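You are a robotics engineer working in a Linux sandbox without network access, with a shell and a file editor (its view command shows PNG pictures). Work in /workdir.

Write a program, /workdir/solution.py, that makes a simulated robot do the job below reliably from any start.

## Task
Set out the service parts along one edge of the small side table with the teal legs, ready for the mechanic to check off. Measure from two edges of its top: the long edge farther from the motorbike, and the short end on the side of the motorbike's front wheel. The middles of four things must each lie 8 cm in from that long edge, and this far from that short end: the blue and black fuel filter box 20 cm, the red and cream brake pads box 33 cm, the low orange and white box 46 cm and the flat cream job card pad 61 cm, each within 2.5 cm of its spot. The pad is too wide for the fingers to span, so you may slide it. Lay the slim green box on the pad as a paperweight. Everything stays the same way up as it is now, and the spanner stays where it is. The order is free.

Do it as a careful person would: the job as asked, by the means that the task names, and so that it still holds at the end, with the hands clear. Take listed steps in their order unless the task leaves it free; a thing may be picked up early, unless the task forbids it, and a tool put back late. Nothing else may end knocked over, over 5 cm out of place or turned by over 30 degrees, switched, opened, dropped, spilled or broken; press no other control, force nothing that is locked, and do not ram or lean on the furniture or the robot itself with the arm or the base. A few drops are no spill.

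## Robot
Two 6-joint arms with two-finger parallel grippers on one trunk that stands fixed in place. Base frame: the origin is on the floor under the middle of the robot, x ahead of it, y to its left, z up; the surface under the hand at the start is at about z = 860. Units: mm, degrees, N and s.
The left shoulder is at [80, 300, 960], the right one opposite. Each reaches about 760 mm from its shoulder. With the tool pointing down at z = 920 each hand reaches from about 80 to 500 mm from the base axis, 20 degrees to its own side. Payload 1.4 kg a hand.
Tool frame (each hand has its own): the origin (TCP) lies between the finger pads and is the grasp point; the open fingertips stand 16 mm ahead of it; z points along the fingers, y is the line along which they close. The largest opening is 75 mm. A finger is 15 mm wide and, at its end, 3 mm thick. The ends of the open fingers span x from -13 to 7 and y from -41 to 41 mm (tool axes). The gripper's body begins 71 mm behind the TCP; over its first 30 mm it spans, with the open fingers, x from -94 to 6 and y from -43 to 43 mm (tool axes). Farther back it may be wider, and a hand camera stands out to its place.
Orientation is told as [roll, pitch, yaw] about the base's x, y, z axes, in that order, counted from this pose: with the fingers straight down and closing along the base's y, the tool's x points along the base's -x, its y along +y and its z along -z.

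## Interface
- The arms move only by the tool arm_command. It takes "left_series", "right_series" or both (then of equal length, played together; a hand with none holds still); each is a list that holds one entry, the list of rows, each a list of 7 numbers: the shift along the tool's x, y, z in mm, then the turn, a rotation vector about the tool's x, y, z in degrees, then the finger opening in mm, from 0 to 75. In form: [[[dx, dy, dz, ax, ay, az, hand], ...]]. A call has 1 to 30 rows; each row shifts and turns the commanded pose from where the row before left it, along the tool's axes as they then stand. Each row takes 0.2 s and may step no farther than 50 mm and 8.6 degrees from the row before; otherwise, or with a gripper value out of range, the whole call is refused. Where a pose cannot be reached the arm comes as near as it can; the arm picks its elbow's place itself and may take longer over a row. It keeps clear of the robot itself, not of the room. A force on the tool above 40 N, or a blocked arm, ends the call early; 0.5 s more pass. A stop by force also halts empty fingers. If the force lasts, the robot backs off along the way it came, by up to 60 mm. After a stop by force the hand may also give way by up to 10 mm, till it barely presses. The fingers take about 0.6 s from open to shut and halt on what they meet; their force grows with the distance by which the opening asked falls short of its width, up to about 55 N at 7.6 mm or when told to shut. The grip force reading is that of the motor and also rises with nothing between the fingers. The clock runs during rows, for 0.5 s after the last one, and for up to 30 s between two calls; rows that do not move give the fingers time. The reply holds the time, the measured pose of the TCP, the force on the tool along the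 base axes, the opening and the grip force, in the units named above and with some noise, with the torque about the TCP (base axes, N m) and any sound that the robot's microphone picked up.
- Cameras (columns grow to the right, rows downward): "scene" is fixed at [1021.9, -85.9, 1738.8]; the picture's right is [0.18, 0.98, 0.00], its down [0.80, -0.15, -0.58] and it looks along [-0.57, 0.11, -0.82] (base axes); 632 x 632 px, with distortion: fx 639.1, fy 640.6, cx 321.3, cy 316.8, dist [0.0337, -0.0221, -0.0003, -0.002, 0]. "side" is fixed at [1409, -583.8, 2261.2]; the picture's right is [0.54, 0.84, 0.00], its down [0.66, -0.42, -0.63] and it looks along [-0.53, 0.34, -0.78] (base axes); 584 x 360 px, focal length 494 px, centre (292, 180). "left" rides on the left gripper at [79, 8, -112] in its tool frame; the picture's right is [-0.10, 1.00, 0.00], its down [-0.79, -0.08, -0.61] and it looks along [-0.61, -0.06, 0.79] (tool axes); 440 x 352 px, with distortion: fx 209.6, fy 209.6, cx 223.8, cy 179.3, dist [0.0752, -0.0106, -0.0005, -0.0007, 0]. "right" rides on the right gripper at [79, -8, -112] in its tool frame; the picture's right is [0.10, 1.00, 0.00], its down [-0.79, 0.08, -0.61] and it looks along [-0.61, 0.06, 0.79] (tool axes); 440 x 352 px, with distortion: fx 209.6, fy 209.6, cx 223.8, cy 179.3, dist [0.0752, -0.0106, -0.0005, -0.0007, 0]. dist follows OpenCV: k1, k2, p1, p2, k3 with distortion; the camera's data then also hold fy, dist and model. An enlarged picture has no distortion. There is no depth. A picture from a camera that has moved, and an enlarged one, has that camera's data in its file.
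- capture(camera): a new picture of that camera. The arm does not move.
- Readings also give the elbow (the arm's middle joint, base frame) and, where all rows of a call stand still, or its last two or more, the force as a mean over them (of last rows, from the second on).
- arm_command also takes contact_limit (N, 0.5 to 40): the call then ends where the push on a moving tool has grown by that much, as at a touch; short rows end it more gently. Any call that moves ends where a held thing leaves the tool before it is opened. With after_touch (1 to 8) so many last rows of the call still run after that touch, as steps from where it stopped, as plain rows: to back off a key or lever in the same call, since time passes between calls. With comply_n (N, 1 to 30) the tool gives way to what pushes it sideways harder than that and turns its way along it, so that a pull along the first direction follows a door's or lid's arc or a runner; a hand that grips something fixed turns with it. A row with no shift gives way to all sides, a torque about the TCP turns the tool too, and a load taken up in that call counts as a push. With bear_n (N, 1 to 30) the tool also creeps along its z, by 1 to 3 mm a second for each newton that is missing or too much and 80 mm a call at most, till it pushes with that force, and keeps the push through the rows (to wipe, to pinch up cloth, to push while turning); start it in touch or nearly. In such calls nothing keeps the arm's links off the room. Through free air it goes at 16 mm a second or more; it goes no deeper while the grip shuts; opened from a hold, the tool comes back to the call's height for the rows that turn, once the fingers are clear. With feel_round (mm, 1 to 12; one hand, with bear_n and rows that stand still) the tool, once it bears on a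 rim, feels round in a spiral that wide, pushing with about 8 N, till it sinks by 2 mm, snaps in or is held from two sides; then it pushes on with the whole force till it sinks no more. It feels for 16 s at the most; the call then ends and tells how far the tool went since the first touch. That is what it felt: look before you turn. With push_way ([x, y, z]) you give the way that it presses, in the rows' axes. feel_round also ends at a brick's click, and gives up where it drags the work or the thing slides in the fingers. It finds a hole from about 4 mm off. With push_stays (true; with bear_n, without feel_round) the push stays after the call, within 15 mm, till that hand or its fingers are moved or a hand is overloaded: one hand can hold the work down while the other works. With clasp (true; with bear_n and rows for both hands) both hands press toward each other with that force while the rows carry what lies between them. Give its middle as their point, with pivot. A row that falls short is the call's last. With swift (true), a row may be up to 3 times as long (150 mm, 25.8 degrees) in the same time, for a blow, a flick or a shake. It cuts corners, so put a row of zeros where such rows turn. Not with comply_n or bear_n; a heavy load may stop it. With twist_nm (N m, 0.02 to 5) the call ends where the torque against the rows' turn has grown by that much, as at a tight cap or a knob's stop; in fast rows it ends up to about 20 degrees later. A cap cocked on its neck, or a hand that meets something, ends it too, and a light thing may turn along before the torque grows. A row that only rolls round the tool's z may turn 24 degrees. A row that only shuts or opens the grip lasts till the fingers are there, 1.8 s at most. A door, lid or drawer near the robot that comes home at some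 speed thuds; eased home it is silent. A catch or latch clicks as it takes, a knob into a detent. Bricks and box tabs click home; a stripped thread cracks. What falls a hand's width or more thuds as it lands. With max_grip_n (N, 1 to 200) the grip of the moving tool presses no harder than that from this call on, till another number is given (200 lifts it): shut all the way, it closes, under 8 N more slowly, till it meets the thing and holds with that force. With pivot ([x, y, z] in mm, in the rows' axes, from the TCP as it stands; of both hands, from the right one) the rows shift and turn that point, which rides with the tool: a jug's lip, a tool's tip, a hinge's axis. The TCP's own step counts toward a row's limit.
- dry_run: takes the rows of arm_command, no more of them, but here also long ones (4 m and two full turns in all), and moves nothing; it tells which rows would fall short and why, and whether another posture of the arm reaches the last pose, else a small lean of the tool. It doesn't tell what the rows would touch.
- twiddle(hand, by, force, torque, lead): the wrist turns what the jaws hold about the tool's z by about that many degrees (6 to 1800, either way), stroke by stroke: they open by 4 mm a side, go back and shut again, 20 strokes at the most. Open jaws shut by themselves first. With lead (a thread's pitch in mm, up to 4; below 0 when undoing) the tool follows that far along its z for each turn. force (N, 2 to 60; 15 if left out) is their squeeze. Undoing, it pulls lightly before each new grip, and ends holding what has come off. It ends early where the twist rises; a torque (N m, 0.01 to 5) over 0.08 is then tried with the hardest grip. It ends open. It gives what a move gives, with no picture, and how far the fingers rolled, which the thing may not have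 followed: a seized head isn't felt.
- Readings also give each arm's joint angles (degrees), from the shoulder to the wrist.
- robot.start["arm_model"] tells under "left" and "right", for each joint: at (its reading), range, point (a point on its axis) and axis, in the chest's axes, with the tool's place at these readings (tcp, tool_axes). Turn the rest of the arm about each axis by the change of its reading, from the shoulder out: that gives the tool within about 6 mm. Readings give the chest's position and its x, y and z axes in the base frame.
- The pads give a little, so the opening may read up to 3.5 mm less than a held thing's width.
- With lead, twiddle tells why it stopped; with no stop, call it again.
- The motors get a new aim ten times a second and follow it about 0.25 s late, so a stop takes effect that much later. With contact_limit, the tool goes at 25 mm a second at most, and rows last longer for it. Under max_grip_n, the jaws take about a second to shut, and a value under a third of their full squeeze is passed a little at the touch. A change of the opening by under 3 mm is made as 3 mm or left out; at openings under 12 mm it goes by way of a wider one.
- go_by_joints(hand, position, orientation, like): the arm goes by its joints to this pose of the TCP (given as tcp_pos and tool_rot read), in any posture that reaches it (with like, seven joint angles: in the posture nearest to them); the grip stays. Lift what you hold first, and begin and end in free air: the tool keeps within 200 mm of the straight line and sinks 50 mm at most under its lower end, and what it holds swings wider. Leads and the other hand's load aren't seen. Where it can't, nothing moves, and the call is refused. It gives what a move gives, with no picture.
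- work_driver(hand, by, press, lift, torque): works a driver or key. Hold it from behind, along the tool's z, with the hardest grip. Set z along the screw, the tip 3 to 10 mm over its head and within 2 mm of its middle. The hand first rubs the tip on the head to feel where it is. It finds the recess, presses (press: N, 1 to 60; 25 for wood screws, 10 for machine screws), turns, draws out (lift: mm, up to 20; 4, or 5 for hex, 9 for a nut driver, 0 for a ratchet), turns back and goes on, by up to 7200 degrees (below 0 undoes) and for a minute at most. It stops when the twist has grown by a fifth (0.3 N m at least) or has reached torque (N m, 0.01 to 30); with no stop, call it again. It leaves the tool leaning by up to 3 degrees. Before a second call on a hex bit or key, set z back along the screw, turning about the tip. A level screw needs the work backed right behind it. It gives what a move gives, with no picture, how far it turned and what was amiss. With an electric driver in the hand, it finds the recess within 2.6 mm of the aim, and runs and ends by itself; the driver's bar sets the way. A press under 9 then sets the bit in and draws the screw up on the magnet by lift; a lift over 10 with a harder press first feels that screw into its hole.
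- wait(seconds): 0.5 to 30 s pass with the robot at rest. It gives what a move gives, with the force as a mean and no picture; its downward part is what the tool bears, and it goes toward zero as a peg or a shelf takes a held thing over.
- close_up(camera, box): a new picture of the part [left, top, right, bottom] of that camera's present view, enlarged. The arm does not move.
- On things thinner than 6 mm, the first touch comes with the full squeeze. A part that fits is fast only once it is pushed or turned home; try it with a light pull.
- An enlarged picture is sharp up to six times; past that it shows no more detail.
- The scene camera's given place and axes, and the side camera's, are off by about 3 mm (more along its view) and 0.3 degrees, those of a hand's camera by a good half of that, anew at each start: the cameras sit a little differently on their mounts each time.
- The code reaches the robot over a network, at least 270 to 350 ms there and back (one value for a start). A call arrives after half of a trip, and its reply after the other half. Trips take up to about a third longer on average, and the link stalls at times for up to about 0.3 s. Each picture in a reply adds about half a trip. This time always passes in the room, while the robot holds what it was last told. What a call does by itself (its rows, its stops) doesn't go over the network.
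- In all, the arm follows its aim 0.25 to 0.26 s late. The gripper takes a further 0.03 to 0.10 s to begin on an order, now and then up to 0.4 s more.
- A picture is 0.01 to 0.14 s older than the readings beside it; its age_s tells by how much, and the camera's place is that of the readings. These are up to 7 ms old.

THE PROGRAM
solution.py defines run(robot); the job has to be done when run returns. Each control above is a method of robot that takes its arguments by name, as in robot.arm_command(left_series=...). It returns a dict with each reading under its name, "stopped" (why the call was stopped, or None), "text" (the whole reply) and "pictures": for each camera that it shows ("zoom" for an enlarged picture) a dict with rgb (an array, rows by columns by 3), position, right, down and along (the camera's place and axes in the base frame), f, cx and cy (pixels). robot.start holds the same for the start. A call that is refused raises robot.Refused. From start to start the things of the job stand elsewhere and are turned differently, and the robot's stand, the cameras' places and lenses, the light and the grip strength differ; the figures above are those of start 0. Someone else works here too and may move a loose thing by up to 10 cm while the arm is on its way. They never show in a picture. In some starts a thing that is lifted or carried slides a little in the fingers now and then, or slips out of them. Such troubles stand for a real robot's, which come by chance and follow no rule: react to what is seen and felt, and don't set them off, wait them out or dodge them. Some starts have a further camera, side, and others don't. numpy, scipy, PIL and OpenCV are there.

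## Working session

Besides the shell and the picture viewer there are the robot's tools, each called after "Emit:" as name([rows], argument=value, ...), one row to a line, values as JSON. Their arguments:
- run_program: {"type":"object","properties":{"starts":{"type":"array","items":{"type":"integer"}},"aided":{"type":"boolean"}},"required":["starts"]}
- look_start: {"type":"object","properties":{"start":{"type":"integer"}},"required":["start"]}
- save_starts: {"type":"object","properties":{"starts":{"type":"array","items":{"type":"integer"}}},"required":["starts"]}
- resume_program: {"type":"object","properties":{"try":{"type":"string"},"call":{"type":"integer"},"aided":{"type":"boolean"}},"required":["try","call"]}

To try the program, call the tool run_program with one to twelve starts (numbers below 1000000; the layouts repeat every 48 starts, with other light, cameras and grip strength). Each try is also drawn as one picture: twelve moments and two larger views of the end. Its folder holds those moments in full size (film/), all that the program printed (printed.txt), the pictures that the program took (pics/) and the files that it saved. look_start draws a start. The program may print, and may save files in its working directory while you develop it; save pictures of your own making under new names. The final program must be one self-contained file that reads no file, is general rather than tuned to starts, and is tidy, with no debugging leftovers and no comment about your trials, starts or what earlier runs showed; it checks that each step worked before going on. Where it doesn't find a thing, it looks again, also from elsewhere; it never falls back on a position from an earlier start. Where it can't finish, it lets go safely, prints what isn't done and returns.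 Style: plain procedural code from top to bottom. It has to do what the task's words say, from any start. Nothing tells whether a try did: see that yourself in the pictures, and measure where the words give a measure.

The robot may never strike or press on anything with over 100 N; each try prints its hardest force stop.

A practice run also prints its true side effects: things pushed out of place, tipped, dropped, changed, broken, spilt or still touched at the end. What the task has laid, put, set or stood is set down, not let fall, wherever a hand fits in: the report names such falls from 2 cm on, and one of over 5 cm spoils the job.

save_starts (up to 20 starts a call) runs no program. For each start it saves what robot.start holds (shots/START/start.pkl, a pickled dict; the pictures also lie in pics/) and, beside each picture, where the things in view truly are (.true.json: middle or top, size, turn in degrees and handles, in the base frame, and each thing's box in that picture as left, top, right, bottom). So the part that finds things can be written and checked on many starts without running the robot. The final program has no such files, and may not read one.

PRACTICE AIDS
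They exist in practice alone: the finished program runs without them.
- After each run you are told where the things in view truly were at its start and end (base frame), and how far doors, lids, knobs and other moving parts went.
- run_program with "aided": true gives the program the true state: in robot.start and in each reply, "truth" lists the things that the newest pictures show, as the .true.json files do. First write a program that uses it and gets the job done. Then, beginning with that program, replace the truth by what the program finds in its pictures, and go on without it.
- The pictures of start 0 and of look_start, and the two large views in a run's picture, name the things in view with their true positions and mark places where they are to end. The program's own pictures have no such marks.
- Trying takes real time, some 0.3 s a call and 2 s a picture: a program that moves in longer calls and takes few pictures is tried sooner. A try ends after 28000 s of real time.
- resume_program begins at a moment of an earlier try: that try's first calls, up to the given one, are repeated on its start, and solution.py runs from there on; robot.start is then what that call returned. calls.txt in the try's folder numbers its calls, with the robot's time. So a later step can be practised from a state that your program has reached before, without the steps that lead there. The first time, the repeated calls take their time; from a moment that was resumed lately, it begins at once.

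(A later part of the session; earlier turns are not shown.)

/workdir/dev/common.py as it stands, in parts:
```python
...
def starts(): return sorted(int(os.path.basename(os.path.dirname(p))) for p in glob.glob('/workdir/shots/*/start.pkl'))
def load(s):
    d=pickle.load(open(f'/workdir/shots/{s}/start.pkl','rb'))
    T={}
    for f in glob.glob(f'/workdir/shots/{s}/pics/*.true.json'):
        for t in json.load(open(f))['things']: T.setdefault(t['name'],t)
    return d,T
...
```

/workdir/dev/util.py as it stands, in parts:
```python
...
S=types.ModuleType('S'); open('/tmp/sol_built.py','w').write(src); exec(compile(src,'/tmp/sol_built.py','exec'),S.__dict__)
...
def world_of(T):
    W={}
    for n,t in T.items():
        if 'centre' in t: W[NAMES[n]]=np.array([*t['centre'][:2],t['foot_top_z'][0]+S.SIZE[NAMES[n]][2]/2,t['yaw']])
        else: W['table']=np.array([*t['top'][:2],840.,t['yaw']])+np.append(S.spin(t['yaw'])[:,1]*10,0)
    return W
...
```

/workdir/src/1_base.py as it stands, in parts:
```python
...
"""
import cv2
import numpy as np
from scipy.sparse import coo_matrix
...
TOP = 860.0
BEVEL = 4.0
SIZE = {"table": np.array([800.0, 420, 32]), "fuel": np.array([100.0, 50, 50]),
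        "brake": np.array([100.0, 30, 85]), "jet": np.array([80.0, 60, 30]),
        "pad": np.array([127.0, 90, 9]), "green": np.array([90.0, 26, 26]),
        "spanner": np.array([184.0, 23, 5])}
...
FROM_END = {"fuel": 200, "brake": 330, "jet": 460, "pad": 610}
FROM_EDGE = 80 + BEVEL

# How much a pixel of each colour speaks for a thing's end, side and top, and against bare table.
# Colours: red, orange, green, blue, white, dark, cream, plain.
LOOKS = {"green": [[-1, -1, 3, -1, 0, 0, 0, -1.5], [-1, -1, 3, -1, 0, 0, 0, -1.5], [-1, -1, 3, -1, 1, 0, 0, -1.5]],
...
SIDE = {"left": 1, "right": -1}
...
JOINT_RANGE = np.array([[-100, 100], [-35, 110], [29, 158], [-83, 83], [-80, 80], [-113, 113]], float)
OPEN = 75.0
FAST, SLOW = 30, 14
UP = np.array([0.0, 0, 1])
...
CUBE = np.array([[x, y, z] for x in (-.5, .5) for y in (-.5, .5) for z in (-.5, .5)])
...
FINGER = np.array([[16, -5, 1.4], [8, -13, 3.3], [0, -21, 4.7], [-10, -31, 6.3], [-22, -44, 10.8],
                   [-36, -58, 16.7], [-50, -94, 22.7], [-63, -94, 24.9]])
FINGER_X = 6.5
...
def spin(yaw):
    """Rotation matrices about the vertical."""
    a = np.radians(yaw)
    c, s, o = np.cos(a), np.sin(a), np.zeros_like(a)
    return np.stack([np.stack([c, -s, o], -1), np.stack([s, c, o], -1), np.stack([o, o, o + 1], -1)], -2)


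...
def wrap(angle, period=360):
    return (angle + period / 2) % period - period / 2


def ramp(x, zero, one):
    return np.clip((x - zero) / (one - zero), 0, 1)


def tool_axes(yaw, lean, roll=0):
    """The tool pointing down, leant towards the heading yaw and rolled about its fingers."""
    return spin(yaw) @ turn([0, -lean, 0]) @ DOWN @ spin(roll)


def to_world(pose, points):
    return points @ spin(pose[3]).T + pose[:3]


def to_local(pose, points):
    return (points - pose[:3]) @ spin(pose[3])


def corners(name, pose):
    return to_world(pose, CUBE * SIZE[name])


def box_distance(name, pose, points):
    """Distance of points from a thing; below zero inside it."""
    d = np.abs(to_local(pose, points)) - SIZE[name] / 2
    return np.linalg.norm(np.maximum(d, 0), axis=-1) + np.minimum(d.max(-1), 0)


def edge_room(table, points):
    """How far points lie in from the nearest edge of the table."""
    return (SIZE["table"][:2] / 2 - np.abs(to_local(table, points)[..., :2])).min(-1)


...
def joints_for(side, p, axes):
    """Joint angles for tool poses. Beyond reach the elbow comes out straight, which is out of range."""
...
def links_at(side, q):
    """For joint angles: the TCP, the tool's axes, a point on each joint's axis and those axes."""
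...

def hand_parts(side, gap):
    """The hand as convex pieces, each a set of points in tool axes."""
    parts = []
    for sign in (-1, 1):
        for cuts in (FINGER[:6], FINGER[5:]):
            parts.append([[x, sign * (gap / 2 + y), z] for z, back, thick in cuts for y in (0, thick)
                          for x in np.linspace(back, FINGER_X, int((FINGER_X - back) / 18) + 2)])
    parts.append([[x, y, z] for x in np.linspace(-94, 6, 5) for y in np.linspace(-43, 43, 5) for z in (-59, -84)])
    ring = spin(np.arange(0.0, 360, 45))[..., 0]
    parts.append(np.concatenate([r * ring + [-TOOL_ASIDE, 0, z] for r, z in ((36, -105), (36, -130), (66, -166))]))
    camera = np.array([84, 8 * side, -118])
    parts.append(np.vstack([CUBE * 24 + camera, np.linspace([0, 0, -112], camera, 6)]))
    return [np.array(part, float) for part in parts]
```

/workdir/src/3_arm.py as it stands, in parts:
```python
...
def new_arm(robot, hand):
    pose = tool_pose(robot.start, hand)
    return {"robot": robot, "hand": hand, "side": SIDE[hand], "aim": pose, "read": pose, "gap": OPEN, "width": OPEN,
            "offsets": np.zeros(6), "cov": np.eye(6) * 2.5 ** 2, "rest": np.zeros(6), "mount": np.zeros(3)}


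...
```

View /workdir/viz/a.png

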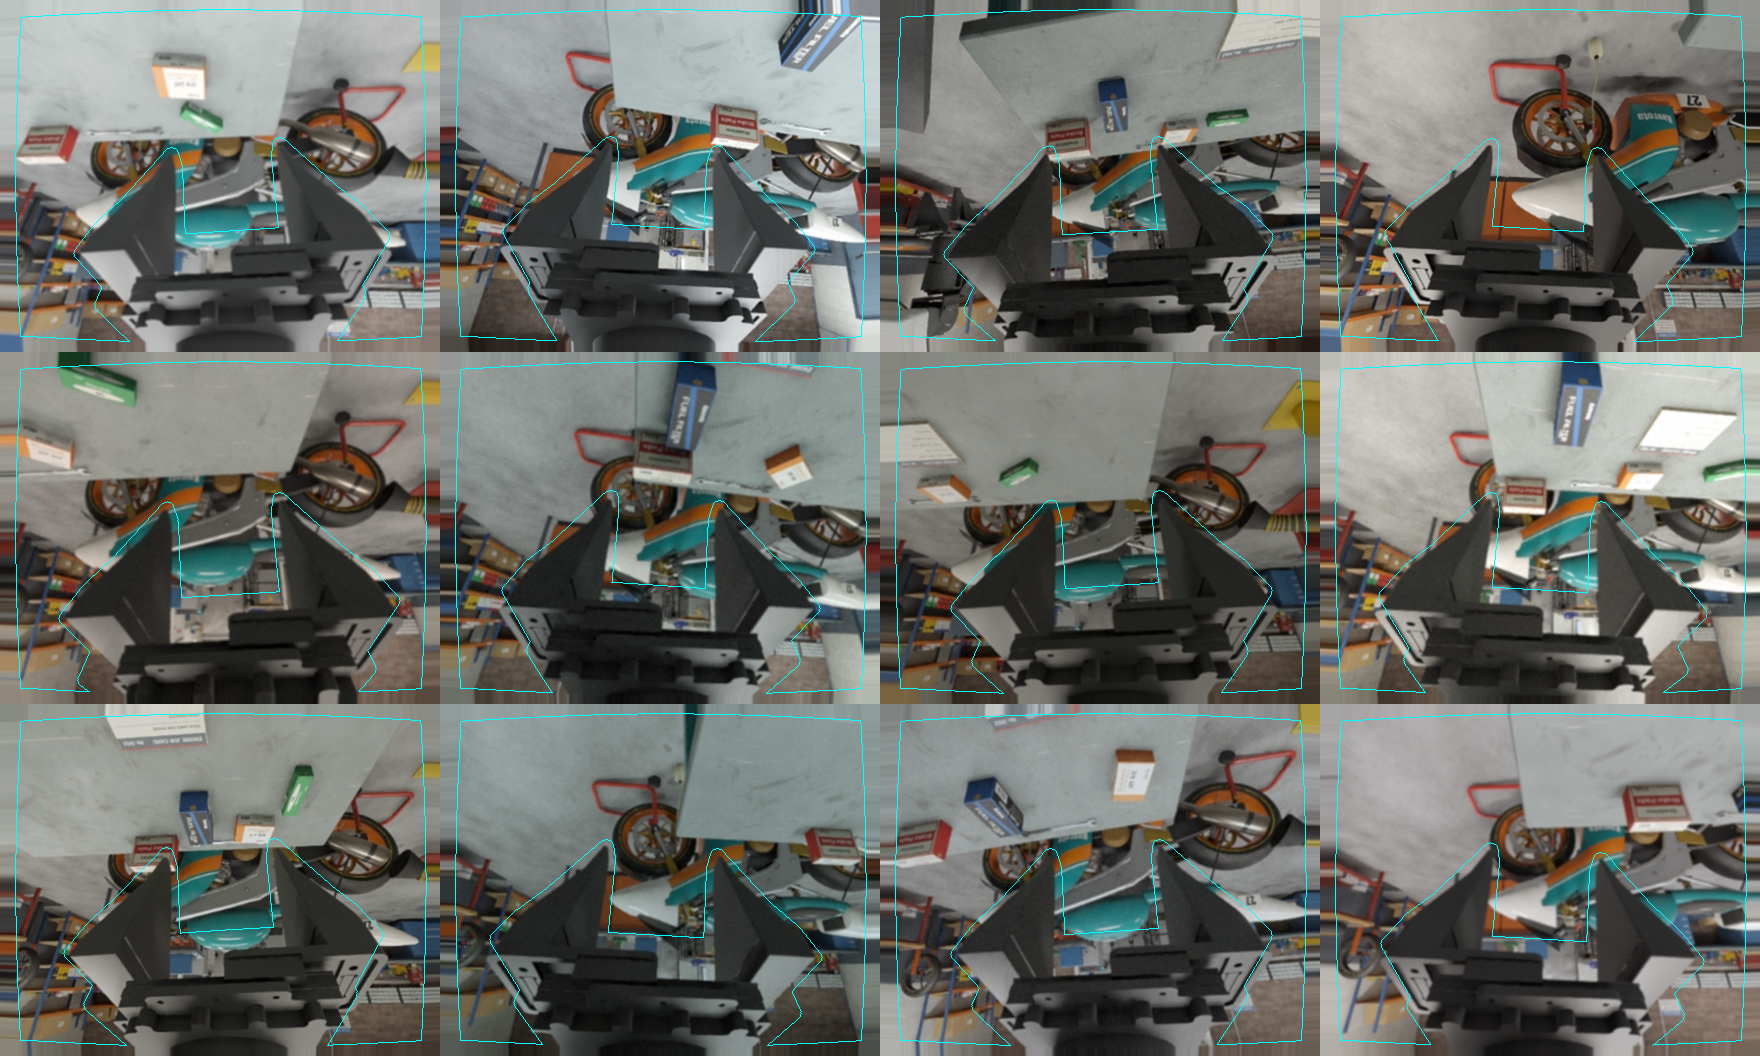

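```bash
cd /workdir; cat > src/4_plan.py <<'E'
# ---------------------------------------------------------------- planning one move
#
# A hold is a way to take a thing: the tool's pose in the thing's own axes, the opening of the
# fingers, the way in from above ("away"), and the pose that the thing has once it is held.

def make_hold(p, axes, gap, taken, slide, cost):
    away = .6 * UP - axes[:, 2]
    return {"p": p, "axes": axes, "gap": gap, "away": away / np.linalg.norm(away), "taken": taken,
            "slide": slide, "cost": cost}


def grasps(name, pose):
    """Holds across a box's width. Where the hand comes askew, the closing fingers turn the box."""
    length, width, height = SIZE[name]
    twists = np.linspace(-1, 1, 2 * round(TWIST[name] / 10) + 1) * TWIST[name]
    for heading, lean, back, twist, gap in product((0, 180), (0, 15, 30, 42, 52, 62, 70), (0, .15, .3), twists,
                                                   {OPEN, min(OPEN, width + 28)}):
        p = spin(heading)[:, 0] * -back * length + UP * max(23 - height / 2, height / 2 - 22)
        taken = np.append(to_world(pose, p) - spin(pose[3] + twist) @ p, pose[3] + twist)
        cost = (lean / 45) ** 2 + (twist / 14) ** 2 + 40 * back ** 2 + (OPEN - gap) / 20
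        yield make_hold(p, tool_axes(heading, lean), gap, taken, False, cost)


def presses(name, pose):
    """Holds with the fingertips on a thing's top, to slide it."""
    length, _, height = SIZE[name]
    if name == "pad":
        choices, gap = product(range(0, 360, 20), (0, 15, 30, 45, 55), [0], [0]), 56.0
    else:
        choices, gap = product(range(0, 360, 20), (15, 35, 50, 58, 65), (-90, 0, 90), (-.25, 0, .25)), 0.0
    for heading, lean, roll, along in choices:
        axes = tool_axes(heading, lean, roll)
        tip = axes @ [FINGER_X * (lean > 0 and roll == 0), 0, FINGER[0, 0]]
        cost = (lean / 30) ** 2 + abs(roll) / 60 + 30 * along ** 2
        yield make_hold(np.array([along * length, 0, height / 2]) - tip, axes, gap, pose, True, cost)


def tool_at(hold, poses, away=0):
    frames = spin(poses[..., 3])
    return poses[..., :3] + frames @ (hold["p"] + away * hold["away"]), frames @ hold["axes"]


def hand_points(arm, hold, gap, away=0):
    """Points of the hand, in the held thing's axes."""
    return np.concatenate(hand_parts(arm["side"], gap)) @ hold["axes"].T + hold["p"] + away * hold["away"]


def rim_points(name):
    square = CUBE[[0, 2, 6, 4, 0]] * SIZE[name]
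    return np.linspace(square[:-1], square[1:], 9, endpoint=False).reshape(-1, 3)


def spread(points, poses):
    return points @ np.swapaxes(spin(poses[:, 3]), 1, 2) + poses[:, None, :3]


def room(world, skip, clouds):
    """How close each cloud of points comes to a thing, counted up to 50 mm."""
    least, low, high = np.full(len(clouds), 50.0), clouds.min(1), clouds.max(1)
    for name in world:
        if name not in ("table", *skip):
            box = corners(name, world[name])
            near = ((low < box.max(0) + 50) & (high > box.min(0) - 50)).all(1)
            least[near] = np.minimum(least[near], box_distance(name, world[name], clouds[near]).min(1))
    return least


def crowding(gaps, least=4):
    return np.where(gaps > least, 3 * ramp(gaps, 35, 0) ** 2 + 12 * ramp(gaps, 14, 0) ** 2, np.inf)


def strain(arm, p, axes):
    """Cost of tool poses for the arm's joints; endless where they are out of range."""
    q = joints_for(arm["side"], p - arm["shift"], axes) - arm["offsets"]
    margin = np.minimum(q - JOINT_RANGE[:, 0], JOINT_RANGE[:, 1] - q)
    return np.where(margin.min(-1) > 0, 3 * (ramp(margin, EASY_MARGIN, 0) ** 2).sum(-1), np.inf)


def visit_costs(arm, world, name, hold, poses):
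    """Cost of the open hand's way in to, or out from, the thing at each of these poses."""
    cost = strain(arm, *tool_at(hold, poses)) + .3 * strain(arm, *tool_at(hold, poses, HOVER))
    ok = np.isfinite(cost)
    if ok.any():
        points = np.concatenate([hand_points(arm, hold, hold["gap"], away) for away in (0, 20, 45, 75, HOVER)])
        skip = [name, "pad"] if poses[0, 2] > TOP + SIZE[name][2] / 2 + 1 else [name]
        cost[ok] += crowding(room(world, skip, spread(points[points[:, 2] < 100], poses[ok])))
    return cost


def fits(arm, name, pose, hold):
    """Whether the hand stays clear of the table and, on its way in, of the thing itself."""
    points = np.concatenate([hand_points(arm, hold, hold["gap"], away) for away in (0, 12, 25, 45)])
    points = to_world(hold["taken"], points)
    above = points[:, 2] - TOP
    tips = np.linalg.norm(points - tool_at(hold, hold["taken"])[0], axis=1) < 50
    gaps = box_distance(name, pose, points)
    return above.min() > 6 and gaps[~tips].min() > 4 and (hold["slide"] or gaps[tips].min() > 4)


def carry_costs(arm, world, name, hold, poses, least):
    """Cost per mm of moving the held thing through each of these poses."""
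    cost = 1 + strain(arm, *tool_at(hold, poses))
    cost[edge_room(world["table"], poses[:, :3]) < min(45, edge_room(world["table"], hold["taken"][:3]) - 8)] = np.inf
    ok = np.isfinite(cost)
    points = hand_points(arm, hold, hold["gap"] if hold["slide"] else SIZE[name][1])
    points = np.concatenate([rim_points(name), points[points[:, 2] < 100]])
    cost[ok] += 2 * crowding(room(world, [name], spread(points, poses[ok])), least)
    return cost


def line(start, end, step):
    """Poses from start to end, at most step apart; a degree counts as a mm and a half."""
    way = end - start
    way[3] = wrap(way[3])
    length = np.linalg.norm(way * [1, 1, 1, 1.5])
    return start + np.linspace(0, 1, int(length / step) + 2)[:, None] * way, length


def find_route(arm, world, name, hold, goals, goal_costs, lift):
    """The cheapest way of the held thing to one of the goals: its cost, its corners in the air, and that goal."""
    start = hold["taken"] + [0, 0, lift, 0]
    if not hold["slide"]:
        start[2] = TOP + SIZE[name][2] / 2 + lift + (SIZE["pad"][2] if name == "green" else 0)
    table, least = world["table"], min(4, room(world, [name], spread(rim_points(name), start[None]))[0] - 2)

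    def cost_along(a, b):
        poses, length = line(a, b, 6)
        return carry_costs(arm, world, name, hold, poses, least).mean() * (length + 1)

    def node_of(poses):
        local = to_local(table, poses[..., :3])
        cells = np.round(np.stack([local[..., 0] + 390, local[..., 1] + 195, poses[..., 3] - start[3]]) / 15)
        return np.ravel_multi_index(cells.astype(int), nodes.shape, mode="wrap")

    a, b, yaw = np.meshgrid(np.arange(-390, 391, 15), np.arange(-195, 196, 15), np.arange(0, 360, 15), indexing="ij")
    nodes = np.arange(a.size).reshape(a.shape)
    grid = np.column_stack([to_world(table, np.stack([a, b, 0 * a], -1).reshape(-1, 3)), start[3] + yaw.ravel()])
    grid[:, 2] = start[2]
    grid[node_of(start)] = start
    cost = carry_costs(arm, world, name, hold, grid, least)
    steps = [step for step in product((-1, 0, 1), repeat=3) if step > (0, 0, 0)]
    first = np.tile(nodes.ravel(), len(steps))
    second = np.concatenate([np.roll(nodes, step, (0, 1, 2)).ravel() for step in steps])
    weights = (cost[first] + cost[second]) / 2 * np.repeat(np.linalg.norm(steps * np.array([15, 15, 22]), axis=1), a.size)
    ok = np.isfinite(weights)
    graph = coo_matrix((weights[ok], (first[ok], second[ok])), (a.size, a.size)).tocsr()
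    spent, before = dijkstra(graph, False, node_of(start), True)
    totals = spent[node_of(goals)] / 200 + goal_costs
    best = totals.argmin()
    if not np.isfinite(totals[best]):
        return None
    trail, node = [np.array([*goals[best, :2], start[2], goals[best, 3]])], before[node_of(goals[best])]
    while node >= 0 and before[node] >= 0:
        trail, node = [grid[node]] + trail, before[node]
    trail = [start] + trail
    spent = np.cumsum([0] + [min(cost_along(*pair), 1e4) for pair in zip(trail, trail[1:])])
    kept = [0]
    while kept[-1] < len(trail) - 1:
        i = kept[-1]
        kept.append(next((k for k in range(len(trail) - 1, i + 1, -1)
                          if cost_along(trail[i], trail[k]) < 1.03 * (spent[k] - spent[i])), i + 1))
    return totals[best], [trail[k] for k in kept], goals[best]


def lookout(arm, pose):
    """Joint angles that hold the hand high, with its camera on this place."""
    way = pose[:2] - [60, 300 * arm["side"]]
    heading, reach = np.degrees(np.arctan2(way[1], way[0])), np.clip(np.linalg.norm(way) - 70, 260, 465)
    p = np.array([60, 300 * arm["side"], TOP + 145]) + reach * spin(heading)[:, 0]
    return joints_for(arm["side"], p, tool_axes(heading, np.interp(reach, [330, 465], [5, 24])))


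def hover_joints(arm, hold, pose):
    p, axes = tool_at(hold, pose, HOVER)
    return joints_for(arm["side"], p - arm["shift"], axes)


def can_swoop(arm, world, hold, pose):
    """Whether the hand can go by its joints between the lookout and its place over the thing."""
    p, axes = links_at(arm["side"], np.linspace(lookout(arm, pose), hover_joints(arm, hold, pose), 12))[:2]
    points = np.concatenate(hand_parts(arm["side"], hold["gap"]))
    return room(world, [], points @ np.swapaxes(axes, 1, 2) + p[:, None]).min() > 12


def plan_move(arms, world, name, goals, goal_costs, slide, lift=LIFT):
    """The best move of a thing to one of the goals, by either arm, or None."""
    pose, options = world[name], []
    goal_costs = goal_costs + crowding(room(world, [name, "pad"] if name == "green" and goals[0, 2] > TOP + 20 else [name],
                                            spread(rim_points(name), goals)))
    goals, goal_costs = goals[np.isfinite(goal_costs)], goal_costs[np.isfinite(goal_costs)]
    if not len(goals):
        return None
    for arm, hold in product(arms, list((presses if slide else grasps)(name, pose))):
        cost = hold["cost"] + visit_costs(arm, world, name, hold, hold["taken"][None])[0]
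        if np.isfinite(cost) and fits(arm, name, pose, hold):
            if hold["taken"][3] != pose[3]:
                cost += crowding(room(world, [name], spread(rim_points(name), line(pose, hold["taken"], 10)[0][1:]))).max()
            easiest = (goal_costs + strain(arm, *tool_at(hold, goals))).min()
            options.append((cost + easiest, cost, arm, hold))
    best, tries = None, 0
    for least, cost, arm, hold in sorted(options, key=lambda option: option[0]):
        if not np.isfinite(least) or tries == 14 or best and (least + 2 > best["cost"] or tries > 5):
            break
        ends = goal_costs + visit_costs(arm, world, name, hold, goals)
        if not np.isfinite(ends).any() or not can_swoop(arm, world, hold, hold["taken"]):
            continue
        tries += 1
        route = find_route(arm, world, name, hold, goals, ends, 0 if slide else lift)
        if route and can_swoop(arm, {**world, name: route[2]}, hold, route[2]):
            if not best or cost + route[0] < best["cost"]:
                best = {"name": name, "arm": arm, "hold": hold, "cost": cost + route[0], "route": route[1], "goal": route[2]}
    return best


# ---------------------------------------------------------------- choosing the next move

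def spot_of(world, spots, name):
    return world["pad"][:2] if name == "green" else spots[name]


def in_place(world, spots, name, within):
    if name == "green" and not in_place(world, spots, "pad", within):
        return False
    return np.linalg.norm(world[name][:2] - spot_of(world, spots, name)) < within + 6 * (name == "green")


def final_poses(world, spots, name):
    """A thing's poses on its spot, and their costs; square to the table is best."""
    yaws = np.arange(0.0, 360, 15)
    pose = np.array([*spot_of(world, spots, name), 0, 0])
    pose[2] = TOP + SIZE[name][2] / 2 + SIZE["pad"][2] * (name == "green")
    costs = (np.abs(wrap(yaws, 90)) > 1) * 2.5
    if name == "pad":
        costs += np.abs(wrap(yaws + world["table"][3] - world["pad"][3])) / 15
    return pose + np.outer(yaws + world["table"][3], [0, 0, 0, 1]), costs


def kept_free(world, spots, name, todo):
    """Poses that a thing is yet to take: on its spot and, for the pad, all the way there."""
    pose = np.array([*spots[name], TOP + SIZE[name][2] / 2, world[name][3]])
    if name == "pad":
        return line(world[name], pose, 25)[0]
    return pose + np.outer([0, 45, 90, 135], [0, 0, 0, 1])


def in_the_way(world, name, poses, other):
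    """Whether another thing stands where this one would be at these poses."""
    return room({other: world[other]}, [], spread(rim_points(name), poses)).min() < 10


def spare_poses(world, spots, name, todo, yaws):
    """Poses where a thing is in nobody's way, and their distances from its spot."""
    a, b, yaw = np.meshgrid(np.arange(-330, 331, 30), np.arange(-135, 136, 30), yaws)
    poses = np.column_stack([to_world(world["table"], np.stack([a, b, 0 * a], -1).reshape(-1, 3)), yaw.ravel()])
    poses[:, 2] = TOP + SIZE[name][2] / 2
    rims = spread(rim_points(name), poses)
    gaps = room(world, [name], rims)
    for other in todo:
        if other not in (name, "green"):
            for pose in kept_free(world, spots, other, todo):
                gaps = np.minimum(gaps, room({other: pose}, [], rims))
    poses, gaps = poses[gaps > 22], gaps[gaps > 22]
    return poses, np.linalg.norm(poses[:, :2] - spots["pad" if name == "green" else name], axis=1), (50 - gaps) / 10


def choose_move(arms, world, spots, todo):
    """A move straight to a spot if there is one; else one that clears the way or brings a thing nearer."""
    square = world["table"][3] + np.arange(0, 360, 45)
    for lift in (LIFT, 45, 105):
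        moves = []
        for name in todo:
            goals, costs = final_poses(world, spots, name)
            if name != "pad" and "pad" in todo and (
                    name == "green" or in_the_way({name: goals[0]}, "pad", kept_free(world, spots, "pad", todo), name)):
                continue
            move = plan_move(arms, world, name, goals, costs, name == "pad", lift)
            if move and move["cost"] < 9:
                return move
            moves += [move] * bool(move)
        if moves:
            return min(moves, key=lambda move: move["cost"])
        for name in todo:
            wanted = kept_free(world, spots, "pad" if name == "green" else name, todo)
            blockers = [other for other in todo if other not in (name, "pad") and name != "green"
                        and in_the_way(world, name, wanted, other)]
            for mover in blockers or [name]:
                for slide in (False, True)[mover == "pad":]:
                    poses, distances, costs = spare_poses(world, spots, mover, todo, [world[mover][3]] if slide else square)
                    now = np.linalg.norm(world[mover][:2] - spots["pad" if mover == "green" else mover])
                    ok = distances < (np.inf if blockers else now - 60)
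                    move = ok.any() and plan_move(arms, world, mover, poses[ok], (costs + distances / 50)[ok], slide, lift)
                    if move:
                        return move
    return None


E
python3 - <<'E'
p='/workdir/src/1_base.py'; s=open(p).read()
s=s.replace("import cv2\n","from itertools import product\n\nimport cv2\n")
s=s.replace("FROM_EDGE = 80 + BEVEL\n","FROM_EDGE = 80 + BEVEL\nTWIST = {\"fuel\": 15, \"brake\": 42, \"jet\": 7, \"green\": 40}\nLIFT, HOVER = 20, 110\n")
s=s.replace("OPEN = 75.0\n","EASY_MARGIN = np.array([20, 15, 25, 12, 35, 30])\nOPEN = 75.0\n")
s=s.replace("def hand_parts(side, gap):","@lru_cache\ndef hand_parts(side, gap):").replace("from itertools","from functools import lru_cache\nfrom itertools")
open(p,'w').write(s)
p='/workdir/src/3_arm.py'; s=open(p).read()
s=s.replace('"mount": np.zeros(3)}','"mount": np.zeros(3),\n            "shift": np.zeros(3)}')
open(p,'w').write(s)
E
cat > dev/p1.py <<'E'
from util import *
def arms(): return [{'hand':h,'side':sd,'offsets':np.zeros(6),'shift':np.zeros(3)} for h,sd in S.SIDE.items()]
def spots_of(W): return {n:S.to_world(W['table'],np.array([d-400.,126,0]))[:2] for n,d in S.FROM_END.items()}
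def describe(m):
    h=m['hold']; lean=np.degrees(np.arccos(-h['axes'][2,2]))
    return f"{m['name']}{'~' if h['slide'] else ''}:{m['arm']['hand'][0]} l{lean:.0f}"+(f" t{m['tw']:.0f}" if abs(m['tw'])>1 else '')+f" c{m['cost']:.0f}"+(f" z{m['lift']:.0f}" if m['lift']>32 else '')+('' if m['final'] else ' STAGE')
def simulate(W,verbose=False):
    W=dict(W); sp=spots_of(W); A=arms(); out=[]; moves=[]
    for k in range(14):
        todo=[n for n in ('pad','green','jet','fuel','brake') if not S.in_place(W,sp,n,11)]
        if not todo: return True,out,moves
        m=S.choose_move(A,W,sp,todo)
        if not m: return False,out+['STUCK '+str(todo)],moves+[(dict(W),None)]
        n=m['name']; m['tw']=m['hold']['taken'][3]-W[n][3]; m['lift']=m['route'][0][2]-W[n][2]; moves.append((dict(W),m))
        W[n]=m['goal']; m['final']=S.in_place(W,sp,n,11); out.append(describe(m))
    return False,out,moves
def full_world(s):
    W=world_of(load(s)[1])
    if 'spanner' not in W: W['spanner']=np.append(S.to_world(W['table'],np.array([100.,-170,22.5])),W['table'][3])
    return W
if __name__=='__main__':
    for s in ([int(a) for a in sys.argv[1].split(',')] if ',' in sys.argv[1] else starts()[int(sys.argv[1])::2]):
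        t=time.time(); ok,out,_=simulate(full_world(s)); print(s,'OK' if ok else 'FAIL',' | '.join(out),f'{time.time()-t:.0f}s',flush=True)
E
cd dev; export OMP_NUM_THREADS=1 OPENBLAS_NUM_THREADS=1; timeout 500 python3 p1.py 0,33
```

```text
0 OK pad~:l l15 c1 | green:l l52 t-20 c6 | jet:l l42 c1 | fuel:r l30 c2 | brake:r l52 t-32 c9 4s
33 OK pad~:l l45 c4 | green:l l42 t10 c3 | fuel:r l15 c1 | jet~:r l50 c6 STAGE | jet:l l42 t-7 c2 | brake~:r l58 c7 STAGE | brake:r l30 c1 10s
```

```bash
cd /workdir/dev; sed -i 's/for slide in (False, True)\[mover == "pad":\]:/for slide in {"pad": [True], "brake": [False]}.get(mover, [False, True]):/' ../src/4_plan.py; export OMP_NUM_THREADS=1 OPENBLAS_NUM_THREADS=1; (timeout 550 python3 p1.py 1 > side.txt &) ; timeout 550 python3 p1.py 0; sleep 10; cat side.txt
```

```text
0 OK pad~:l l15 c1 | green:l l52 t-20 c6 | jet:l l42 c1 | fuel:r l30 c2 | brake:r l52 t-32 c9 5s
2 OK pad~:l l15 c2 | green:l l52 t-10 c6 | jet:l l52 t7 c8 | fuel:r l30 c2 | brake:r l42 t-32 c9 4s
4 OK pad~:l l15 c1 | green:l l42 c2 | fuel:l l30 c2 | brake:l l70 t32 c11 | jet~:l l35 c5 6s
6 OK pad~:l l15 c1 | brake:r l42 t-10 c3 | jet:r l52 c4 | fuel:r l42 c3 | green:l l52 t40 c13 11s
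8 OK pad~:l l30 c3 | green:l l52 c5 | jet:l l42 c2 | fuel:r l30 c3 | brake:r l52 t-21 c6 4s
10 OK pad~:l l15 c1 | green:l l42 t-10 c6 | jet:l l42 c7 | fuel:r l42 t8 c4 | brake:r l42 t-10 c3 4s
12 OK pad~:l l30 c2 | green:l l42 c3 | jet:l l52 c3 | fuel:r l30 c1 | brake:r l42 t-21 c5 5s
14 FAIL pad~:l l15 c1 | green:l l42 c3 | fuel:r l30 c1 | jet:r l42 t7 c2 | STUCK ['brake'] 8s
16 OK pad~:l l30 c3 | green:l l42 c2 | jet:r l42 c2 | fuel:r l42 t8 c4 | brake:r l52 t-21 c6 5s
18 OK pad~:l l15 c2 | green:l l42 t-20 c5 | jet:l l42 c3 | fuel:l l52 c3 | brake:r l70 t-32 c13 6s
20 OK pad~:l l30 c4 | green:r l52 c3 | jet:r l42 c2 | fuel:r l30 c1 | brake:r l52 t32 c10 7s
22 OK pad~:l l15 c1 | green:l l42 t10 c5 | jet:l l42 t7 c2 | fuel:r l15 c0 | brake:r l52 t-32 c10 7s
24 OK pad~:l l15 c1 | green:l l42 c2 | jet:l l42 c3 | fuel:l l52 t-8 c6 | brake:r l42 t-10 c2 10s
26 OK pad~:l l30 c2 | green:l l52 t-10 c5 | jet:r l42 c2 | fuel:r l30 c3 | brake:r l30 t-32 c8 5s
28 OK pad~:l l15 c2 | green:l l42 c3 | jet:l l42 c1 | fuel:l l52 c4 | brake:r l52 t-10 c3 6s
30 OK pad~:l l15 c1 | green:l l42 c3 | jet:l l42 t-7 c5 | fuel:l l30 c2 | brake:r l70 t-10 c5 6s
32 OK pad~:l l15 c1 | green:l l42 t-10 c4 | jet:l l52 t7 c3 | fuel:r l30 c2 | brake:r l70 t-32 c11 5s
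34 OK pad~:l l15 c1 | green:l l42 c2 | jet:l l42 c2 | fuel:r l42 c2 | brake:r l70 t-32 c11 6s
37 OK pad~:l l15 c1 | green:l l42 c3 | fuel:r l30 c1 | brake:l l42 c1 | jet:r l42 c3 5s
39 OK pad~:l l30 c2 | green:l l42 c3 | jet:l l42 c2 | fuel:r l15 c0 | brake:r l52 t-21 c6 3s
1 OK pad~:l l15 c1 | green:l l42 c2 | jet:r l52 t-7 c6 | fuel:r l30 c1 | brake:r l52 t-32 c9 6s
3 OK pad~:l l30 c3 | green:l l42 t-20 c5 | jet:l l42 c2 | fuel:r l52 c3 | brake:r l52 t-21 c6 6s
5 OK pad~:l l30 c3 | green:l l42 c3 | jet:l l42 c2 | brake:r l52 t-21 c6 | fuel:r l42 c3 8s
7 OK pad~:l l30 c3 | green:l l42 c3 | jet:l l42 c2 | fuel:r l30 c1 | brake:r l52 t-32 c10 5s
9 OK pad~:l l15 c0 | green:l l42 c4 | jet:l l42 c3 | fuel:l l30 c3 | brake:r l62 t-10 c5 7s
11 OK pad~:l l15 c1 | green:l l42 t-10 c5 | fuel:r l15 c1 | brake:r l62 t-21 c7 | jet~:l l35 c4 9s
13 OK pad~:l l15 c1 | jet:l l42 c2 | green:l l52 t-20 c7 | fuel:r l30 c1 | brake:r l62 t-21 c7 5s
15 OK pad~:l l15 c2 | green:l l42 t20 c5 | brake:r l42 t-10 c4 | fuel:r l30 c1 | jet~:l l35 c4 STAGE | jet~:l l15 c3 9s
17 FAIL pad~:l l45 c3 | jet:r l52 c6 | fuel:l l42 c1 | brake:r l42 c3 | green~:l l58 c10 STAGE | STUCK ['green'] 10s
19 OK pad~:l l15 c0 | jet:l l42 c2 | fuel:l l42 c3 | brake:r l52 t-10 c3 | green:l l42 t30 c11 15s
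21 OK pad~:l l15 c1 | green:l l42 c6 | jet:l l42 t-7 c4 | fuel:l l42 c3 | brake:r l52 t-21 c6 9s
23 OK pad~:l l30 c3 | jet:l l42 c1 | green:l l52 t-10 c6 | fuel:r l30 c1 | brake:r l70 t-32 c12 8s
25 OK pad~:l l15 c1 | green:l l42 t20 c6 | jet:l l42 t-7 c9 | fuel:l l42 t-8 c3 | brake:l l62 t21 c7 9s
27 OK pad~:l l30 c4 | green:l l42 t-30 c8 | jet:l l42 c2 | fuel:r l30 c1 | brake:r l70 t32 c13 8s
29 OK pad~:l l15 c2 | green:l l42 t10 c5 | jet:r l42 t-7 c2 | fuel:r l30 c1 | brake:r l30 t-32 c8 5s
31 OK pad~:l l15 c1 | green:l l42 c2 | jet:l l42 c2 | fuel:r l30 c1 | brake:r l30 t32 c9 5s
```

```bash
cd /workdir/dev; sleep 20; tail -4 side.txt; cat > p2.py <<'E'
from p1 import *
s=int(sys.argv[1]); name=sys.argv[2]
ok,out,moves=simulate(full_world(s)); print(out); W=moves[-1][0]; print(W)
for arm in arms():
    for hold in S.grasps(name,W[name]):
        t=hold['taken'][None]; a=S.strain(arm,*S.tool_at(hold,t))[0]
        if np.isfinite(a):
            print(arm['hand'],'lean',np.degrees(np.arccos(-hold['axes'][2,2])).round(),'tw',(t[0,3]-W[name][3]).round(),hold['p'],hold['gap'],'strain',a.round(1),S.strain(arm,*S.tool_at(hold,t,S.HOVER)),'visit',S.visit_costs(arm,W,name,hold,t),'fits',S.fits(arm,name,W[name],hold),'swoop',S.can_swoop(arm,W,hold,hold['taken']))
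E
python3 p2.py 14 brake | grep -v "58.0 strain"
```

```text
31 OK pad~:l l15 c1 | green:l l42 c2 | jet:l l42 c2 | fuel:r l30 c1 | brake:r l30 t32 c9 5s
33 FAIL pad~:l l45 c4 | green:l l42 t10 c3 | fuel:r l15 c1 | jet~:r l50 c6 STAGE | jet:l l42 t-7 c2 | STUCK ['brake'] 10s
35 OK pad~:l l15 c1 | green:l l52 t30 c8 | jet:r l52 c2 | brake:r l52 t-10 c3 | fuel:r l52 c4 6s
38 OK pad~:l l30 c3 | jet:l l42 c2 | fuel:r l42 c2 | brake:r l30 t-32 c8 | green~:l l50 c13 STAGE | green:l l42 t10 c3 14s
['pad~:l l15 c1', 'green:l l42 c3', 'fuel:r l30 c1', 'jet:r l42 t7 c2', "STUCK ['brake']"]
{'pad': array([414. , 260. , 864.5, 270. ]), 'table': array([540.,  50., 840.,  90.]), 'jet': array([414., 110., 875.,  90.]), 'green': array([414., 260., 882., 360.]), 'fuel': array([ 414., -150.,  885.,  360.]), 'brake': array([ 680. , -276. ,  902.5,  -90. ]), 'spanner': array([710. , -23. , 862.5, -90. ])}
right lean 62.0 tw 42.0 [ 0.   0.  20.5] 75.0 strain 0.4 [1.7] visit [0.9] fits False swoop True
right lean 62.0 tw 42.0 [-15.    0.   20.5] 75.0 strain 0.9 [inf] visit [inf] fits False swoop True
right lean 62.0 tw 42.0 [-30.    0.   20.5] 75.0 strain 1.7 [inf] visit [inf] fits False swoop True
right lean 70.0 tw 42.0 [ 0.   0.  20.5] 75.0 strain 0.3 [0.7] visit [0.5] fits False swoop True
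right lean 70.0 tw 42.0 [-15.    0.   20.5] 75.0 strain 0.4 [0.8] visit [0.6] fits False swoop True
right lean 70.0 tw 42.0 [-30.    0.   20.5] 75.0 strain 0.4 [1.1] visit [0.8] fits False swoop True
right lean 62.0 tw -42.0 [ 0.   0.  20.5] 75.0 strain 0.0 [0.1] visit [0.] fits False swoop True
right lean 62.0 tw -42.0 [15.  -0.  20.5] 75.0 strain 0.0 [0.3] visit [0.1] fits False swoop True
right lean 62.0 tw -42.0 [30.  -0.  20.5] 75.0 strain 0.1 [0.7] visit [0.3] fits False swoop True
right lean 70.0 tw -42.0 [ 0.   0.  20.5] 75.0 strain 0.1 [0.4] visit [0.2] fits False swoop True
right lean 70.0 tw -32.0 [ 0.   0.  20.5] 75.0 strain 0.9 [inf] visit [inf] fits False swoop True
right lean 70.0 tw -42.0 [15.  -0.  20.5] 75.0 strain 0.2 [0.5] visit [0.3] fits False swoop True
right lean 70.0 tw -32.0 [15.  -0.  20.5] 75.0 strain 1.4 [inf] visit [inf] fits True swoop True
right lean 70.0 tw -42.0 [30.  -0.  20.5] 75.0 strain 0.2 [0.6] visit [0.4] fits False swoop True
right lean 70.0 tw -32.0 [30.  -0.  20.5] 75.0 strain 2.2 [inf] visit [inf] fits True swoop True
```

```bash
cd /workdir; python3 - <<'E'
p='src/4_plan.py'; s=open(p).read()
a=s.index('def make_hold'); b=s.index('def hand_points')
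s=s[:a]+'''def make_hold(p, axes, gap, taken, slide, cost):
    away = .6 * UP - axes[:, 2]
    return {"p": p, "axes": axes, "gap": gap, "away": away / np.linalg.norm(away), "taken": taken,
            "slide": slide, "cost": cost}


def grasps(name, pose):
    """Holds across a box's width. Where the hand comes askew, the closing fingers turn the box."""
    length, width, height = SIZE[name]
    twists = np.linspace(-1, 1, 2 * round(TWIST[name] / 9) + 1) * TWIST[name]
    for heading, lean, back, twist, gap in product((0, 180), (0, 15, 30, 42, 52, 62, 70), (0, .15, .28, .38), twists,
                                                   {OPEN, min(OPEN, width + 28)}):
        ahead = spin(heading)[:, 0]
        p = -back * length * ahead + UP * max(23 - height / 2, height / 2 - 22)
        # The open fingers are centred on the stretch of the box that lies between them.
        behind = min((.5 - back) * length, 18 + lean / 2)
        middle = to_world(pose, p + ahead * (22 - behind) / 2)
        taken = np.append(middle - spin(pose[3] + twist) @ (p + ahead * (22 - behind) / 2), pose[3] + twist)
        cost = (lean / 45) ** 2 + (twist / 14) ** 2 + 40 * back ** 2 + (OPEN - gap) / 20
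        yield make_hold(p, tool_axes(heading, lean), gap, taken, False, cost)


def presses(name, pose):
    """Holds with the fingertips on a thing's top, to slide it."""
    length, width, height = SIZE[name]
    for heading, lean, along in product(range(0, 360, 15), (0, 15, 30, 42, 52, 60), (-.25, 0, .25)):
        axes = tool_axes(heading, lean)
        tip = axes @ [FINGER_X * (lean > 0), 0, FINGER[0, 0]]
        cost = (lean / 30) ** 2 + 60 * along ** 2
        yield make_hold(np.array([along * length, 0, height / 2]) - tip, axes, max(width - 34, 0), pose, True, cost)


def tool_at(hold, poses, away=0):
    frames = spin(poses[..., 3])
    return poses[..., :3] + frames @ (hold["p"] + away * hold["away"]), frames @ hold["axes"]


def hover_at(arm, hold, poses):
    """The tool's pose over the thing, drawn a little toward the shoulder."""
    p, axes = tool_at(hold, poses, 110)
    out = (p - [60, 300 * arm["side"], 0]) * [1, 1, 0]
    return p - 20 * out / np.linalg.norm(out, axis=-1, keepdims=True), axes


'''+s[b:]
s=s.replace("cost = strain(arm, *tool_at(hold, poses)) + .3 * strain(arm, *tool_at(hold, poses, HOVER))","cost = (strain(arm, *tool_at(hold, poses)) + .2 * strain(arm, *tool_at(hold, poses, CLEAR))\n            + .2 * strain(arm, *hover_at(arm, hold, poses)))")
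s=s.replace("(0, 20, 45, 75, HOVER)","(0, 20, CLEAR, 85)").replace("p, axes = tool_at(hold, pose, HOVER)","p, axes = hover_at(arm, hold, pose)")
s=s.replace('''                    poses, distances, costs = spare_poses(world, spots, mover, todo, [world[mover][3]] if slide else square)
''','''                    yaws = [world[mover][3]] if slide and mover in ("pad", "green") else square
                    poses, distances, costs = spare_poses(world, spots, mover, todo, yaws)
''').replace('''(costs + distances / 50)[ok]''','''costs[ok]''').replace('''                    ok = distances < (np''','''                    costs += np.maximum(distances, now - 130 if slide else 0) / 40
                    ok = distances < (np''')
s=s.replace('''    return poses, np.linalg.norm(poses[:, :2] - spots["pad" if name == "green" else name], axis=1), (50 - gaps) / 10''','''    costs = (50 - gaps) / 10 + 2 * np.abs(np.cos(np.radians(poses[:, 3] - world["table"][3])))
    return poses, np.linalg.norm(poses[:, :2] - spots["pad" if name == "green" else name], axis=1), costs''')
open(p,'w').write(s)
p='src/1_base.py'; s=open(p).read()
s=s.replace("LIFT, HOVER = 20, 110","LIFT, CLEAR = 20, 55").replace('"brake": 42','"brake": 45').replace('"fuel": 15','"fuel": 16')
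open(p,'w').write(s)
E
cd dev; export OMP_NUM_THREADS=1 OPENBLAS_NUM_THREADS=1; (timeout 550 python3 p1.py 4,15,17,38,0,27 > side.txt &) ; timeout 550 python3 p1.py 14,33,11,18,23,32,34; sleep 10; cat side.txt
```

```text
14 OK pad~:l l15 c1 | green:l l42 c3 | fuel:r l15 c1 | jet:r l42 t7 c2 | brake:r l70 t-36 c16 9s
33 FAIL pad~:l l42 c3 | green:l l42 c3 | fuel:r l15 c1 | jet~:r l52 c8 STAGE | jet:l l42 c1 | STUCK ['brake'] 18s
11 OK pad~:l l15 c1 | green:l l42 c6 | fuel:r l15 c1 | brake:r l70 t-18 c8 | jet~:l l15 c4 14s
18 OK pad~:l l15 c2 | green:l l42 t-20 c5 | jet:l l42 c3 | fuel:l l52 c3 | brake:r l70 t-36 c16 10s
23 OK pad~:l l30 c3 | jet:l l42 c1 | green:l l52 t-10 c7 | fuel:r l30 c1 | brake:r l70 t-36 c15 15s
32 OK pad~:l l15 c1 | green:l l42 t-10 c4 | jet:l l52 t7 c3 | fuel:r l30 c2 | brake:r l70 t-27 c11 8s
34 OK pad~:l l15 c1 | green:l l42 c2 | jet:l l42 c2 | fuel:r l42 c2 | brake:r l70 t-27 c11 9s
4 OK pad~:l l15 c1 | green:l l42 c2 | fuel:l l30 c2 | brake:l l70 t27 c9 | jet~:l l42 c7 STAGE | jet:l l42 c2 13s
15 OK pad~:l l15 c2 | green:l l42 t20 c5 | brake:r l42 t-9 c4 | fuel:r l15 c1 | jet~:l l30 c4 STAGE | jet:l l42 t-7 c2 12s
17 FAIL pad~:l l42 c3 | jet:r l52 c6 | fuel:l l42 c1 | brake:r l30 c2 | STUCK ['green'] 20s
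38 OK pad~:l l30 c3 | jet:l l42 c2 | fuel:r l42 c2 | brake:r l30 t-27 c7 | green~:l l52 c17 STAGE | green:l l42 t10 c4 20s
0 OK pad~:l l15 c1 | green:l l52 t-10 c6 | jet:l l42 c1 | fuel:r l30 c1 | brake:r l52 t-27 c7 8s
27 OK pad~:l l30 c4 | green:l l42 t-30 c8 | jet:r l42 t-7 c2 | fuel:r l30 c1 | brake:r l70 t-27 c12 11s
```

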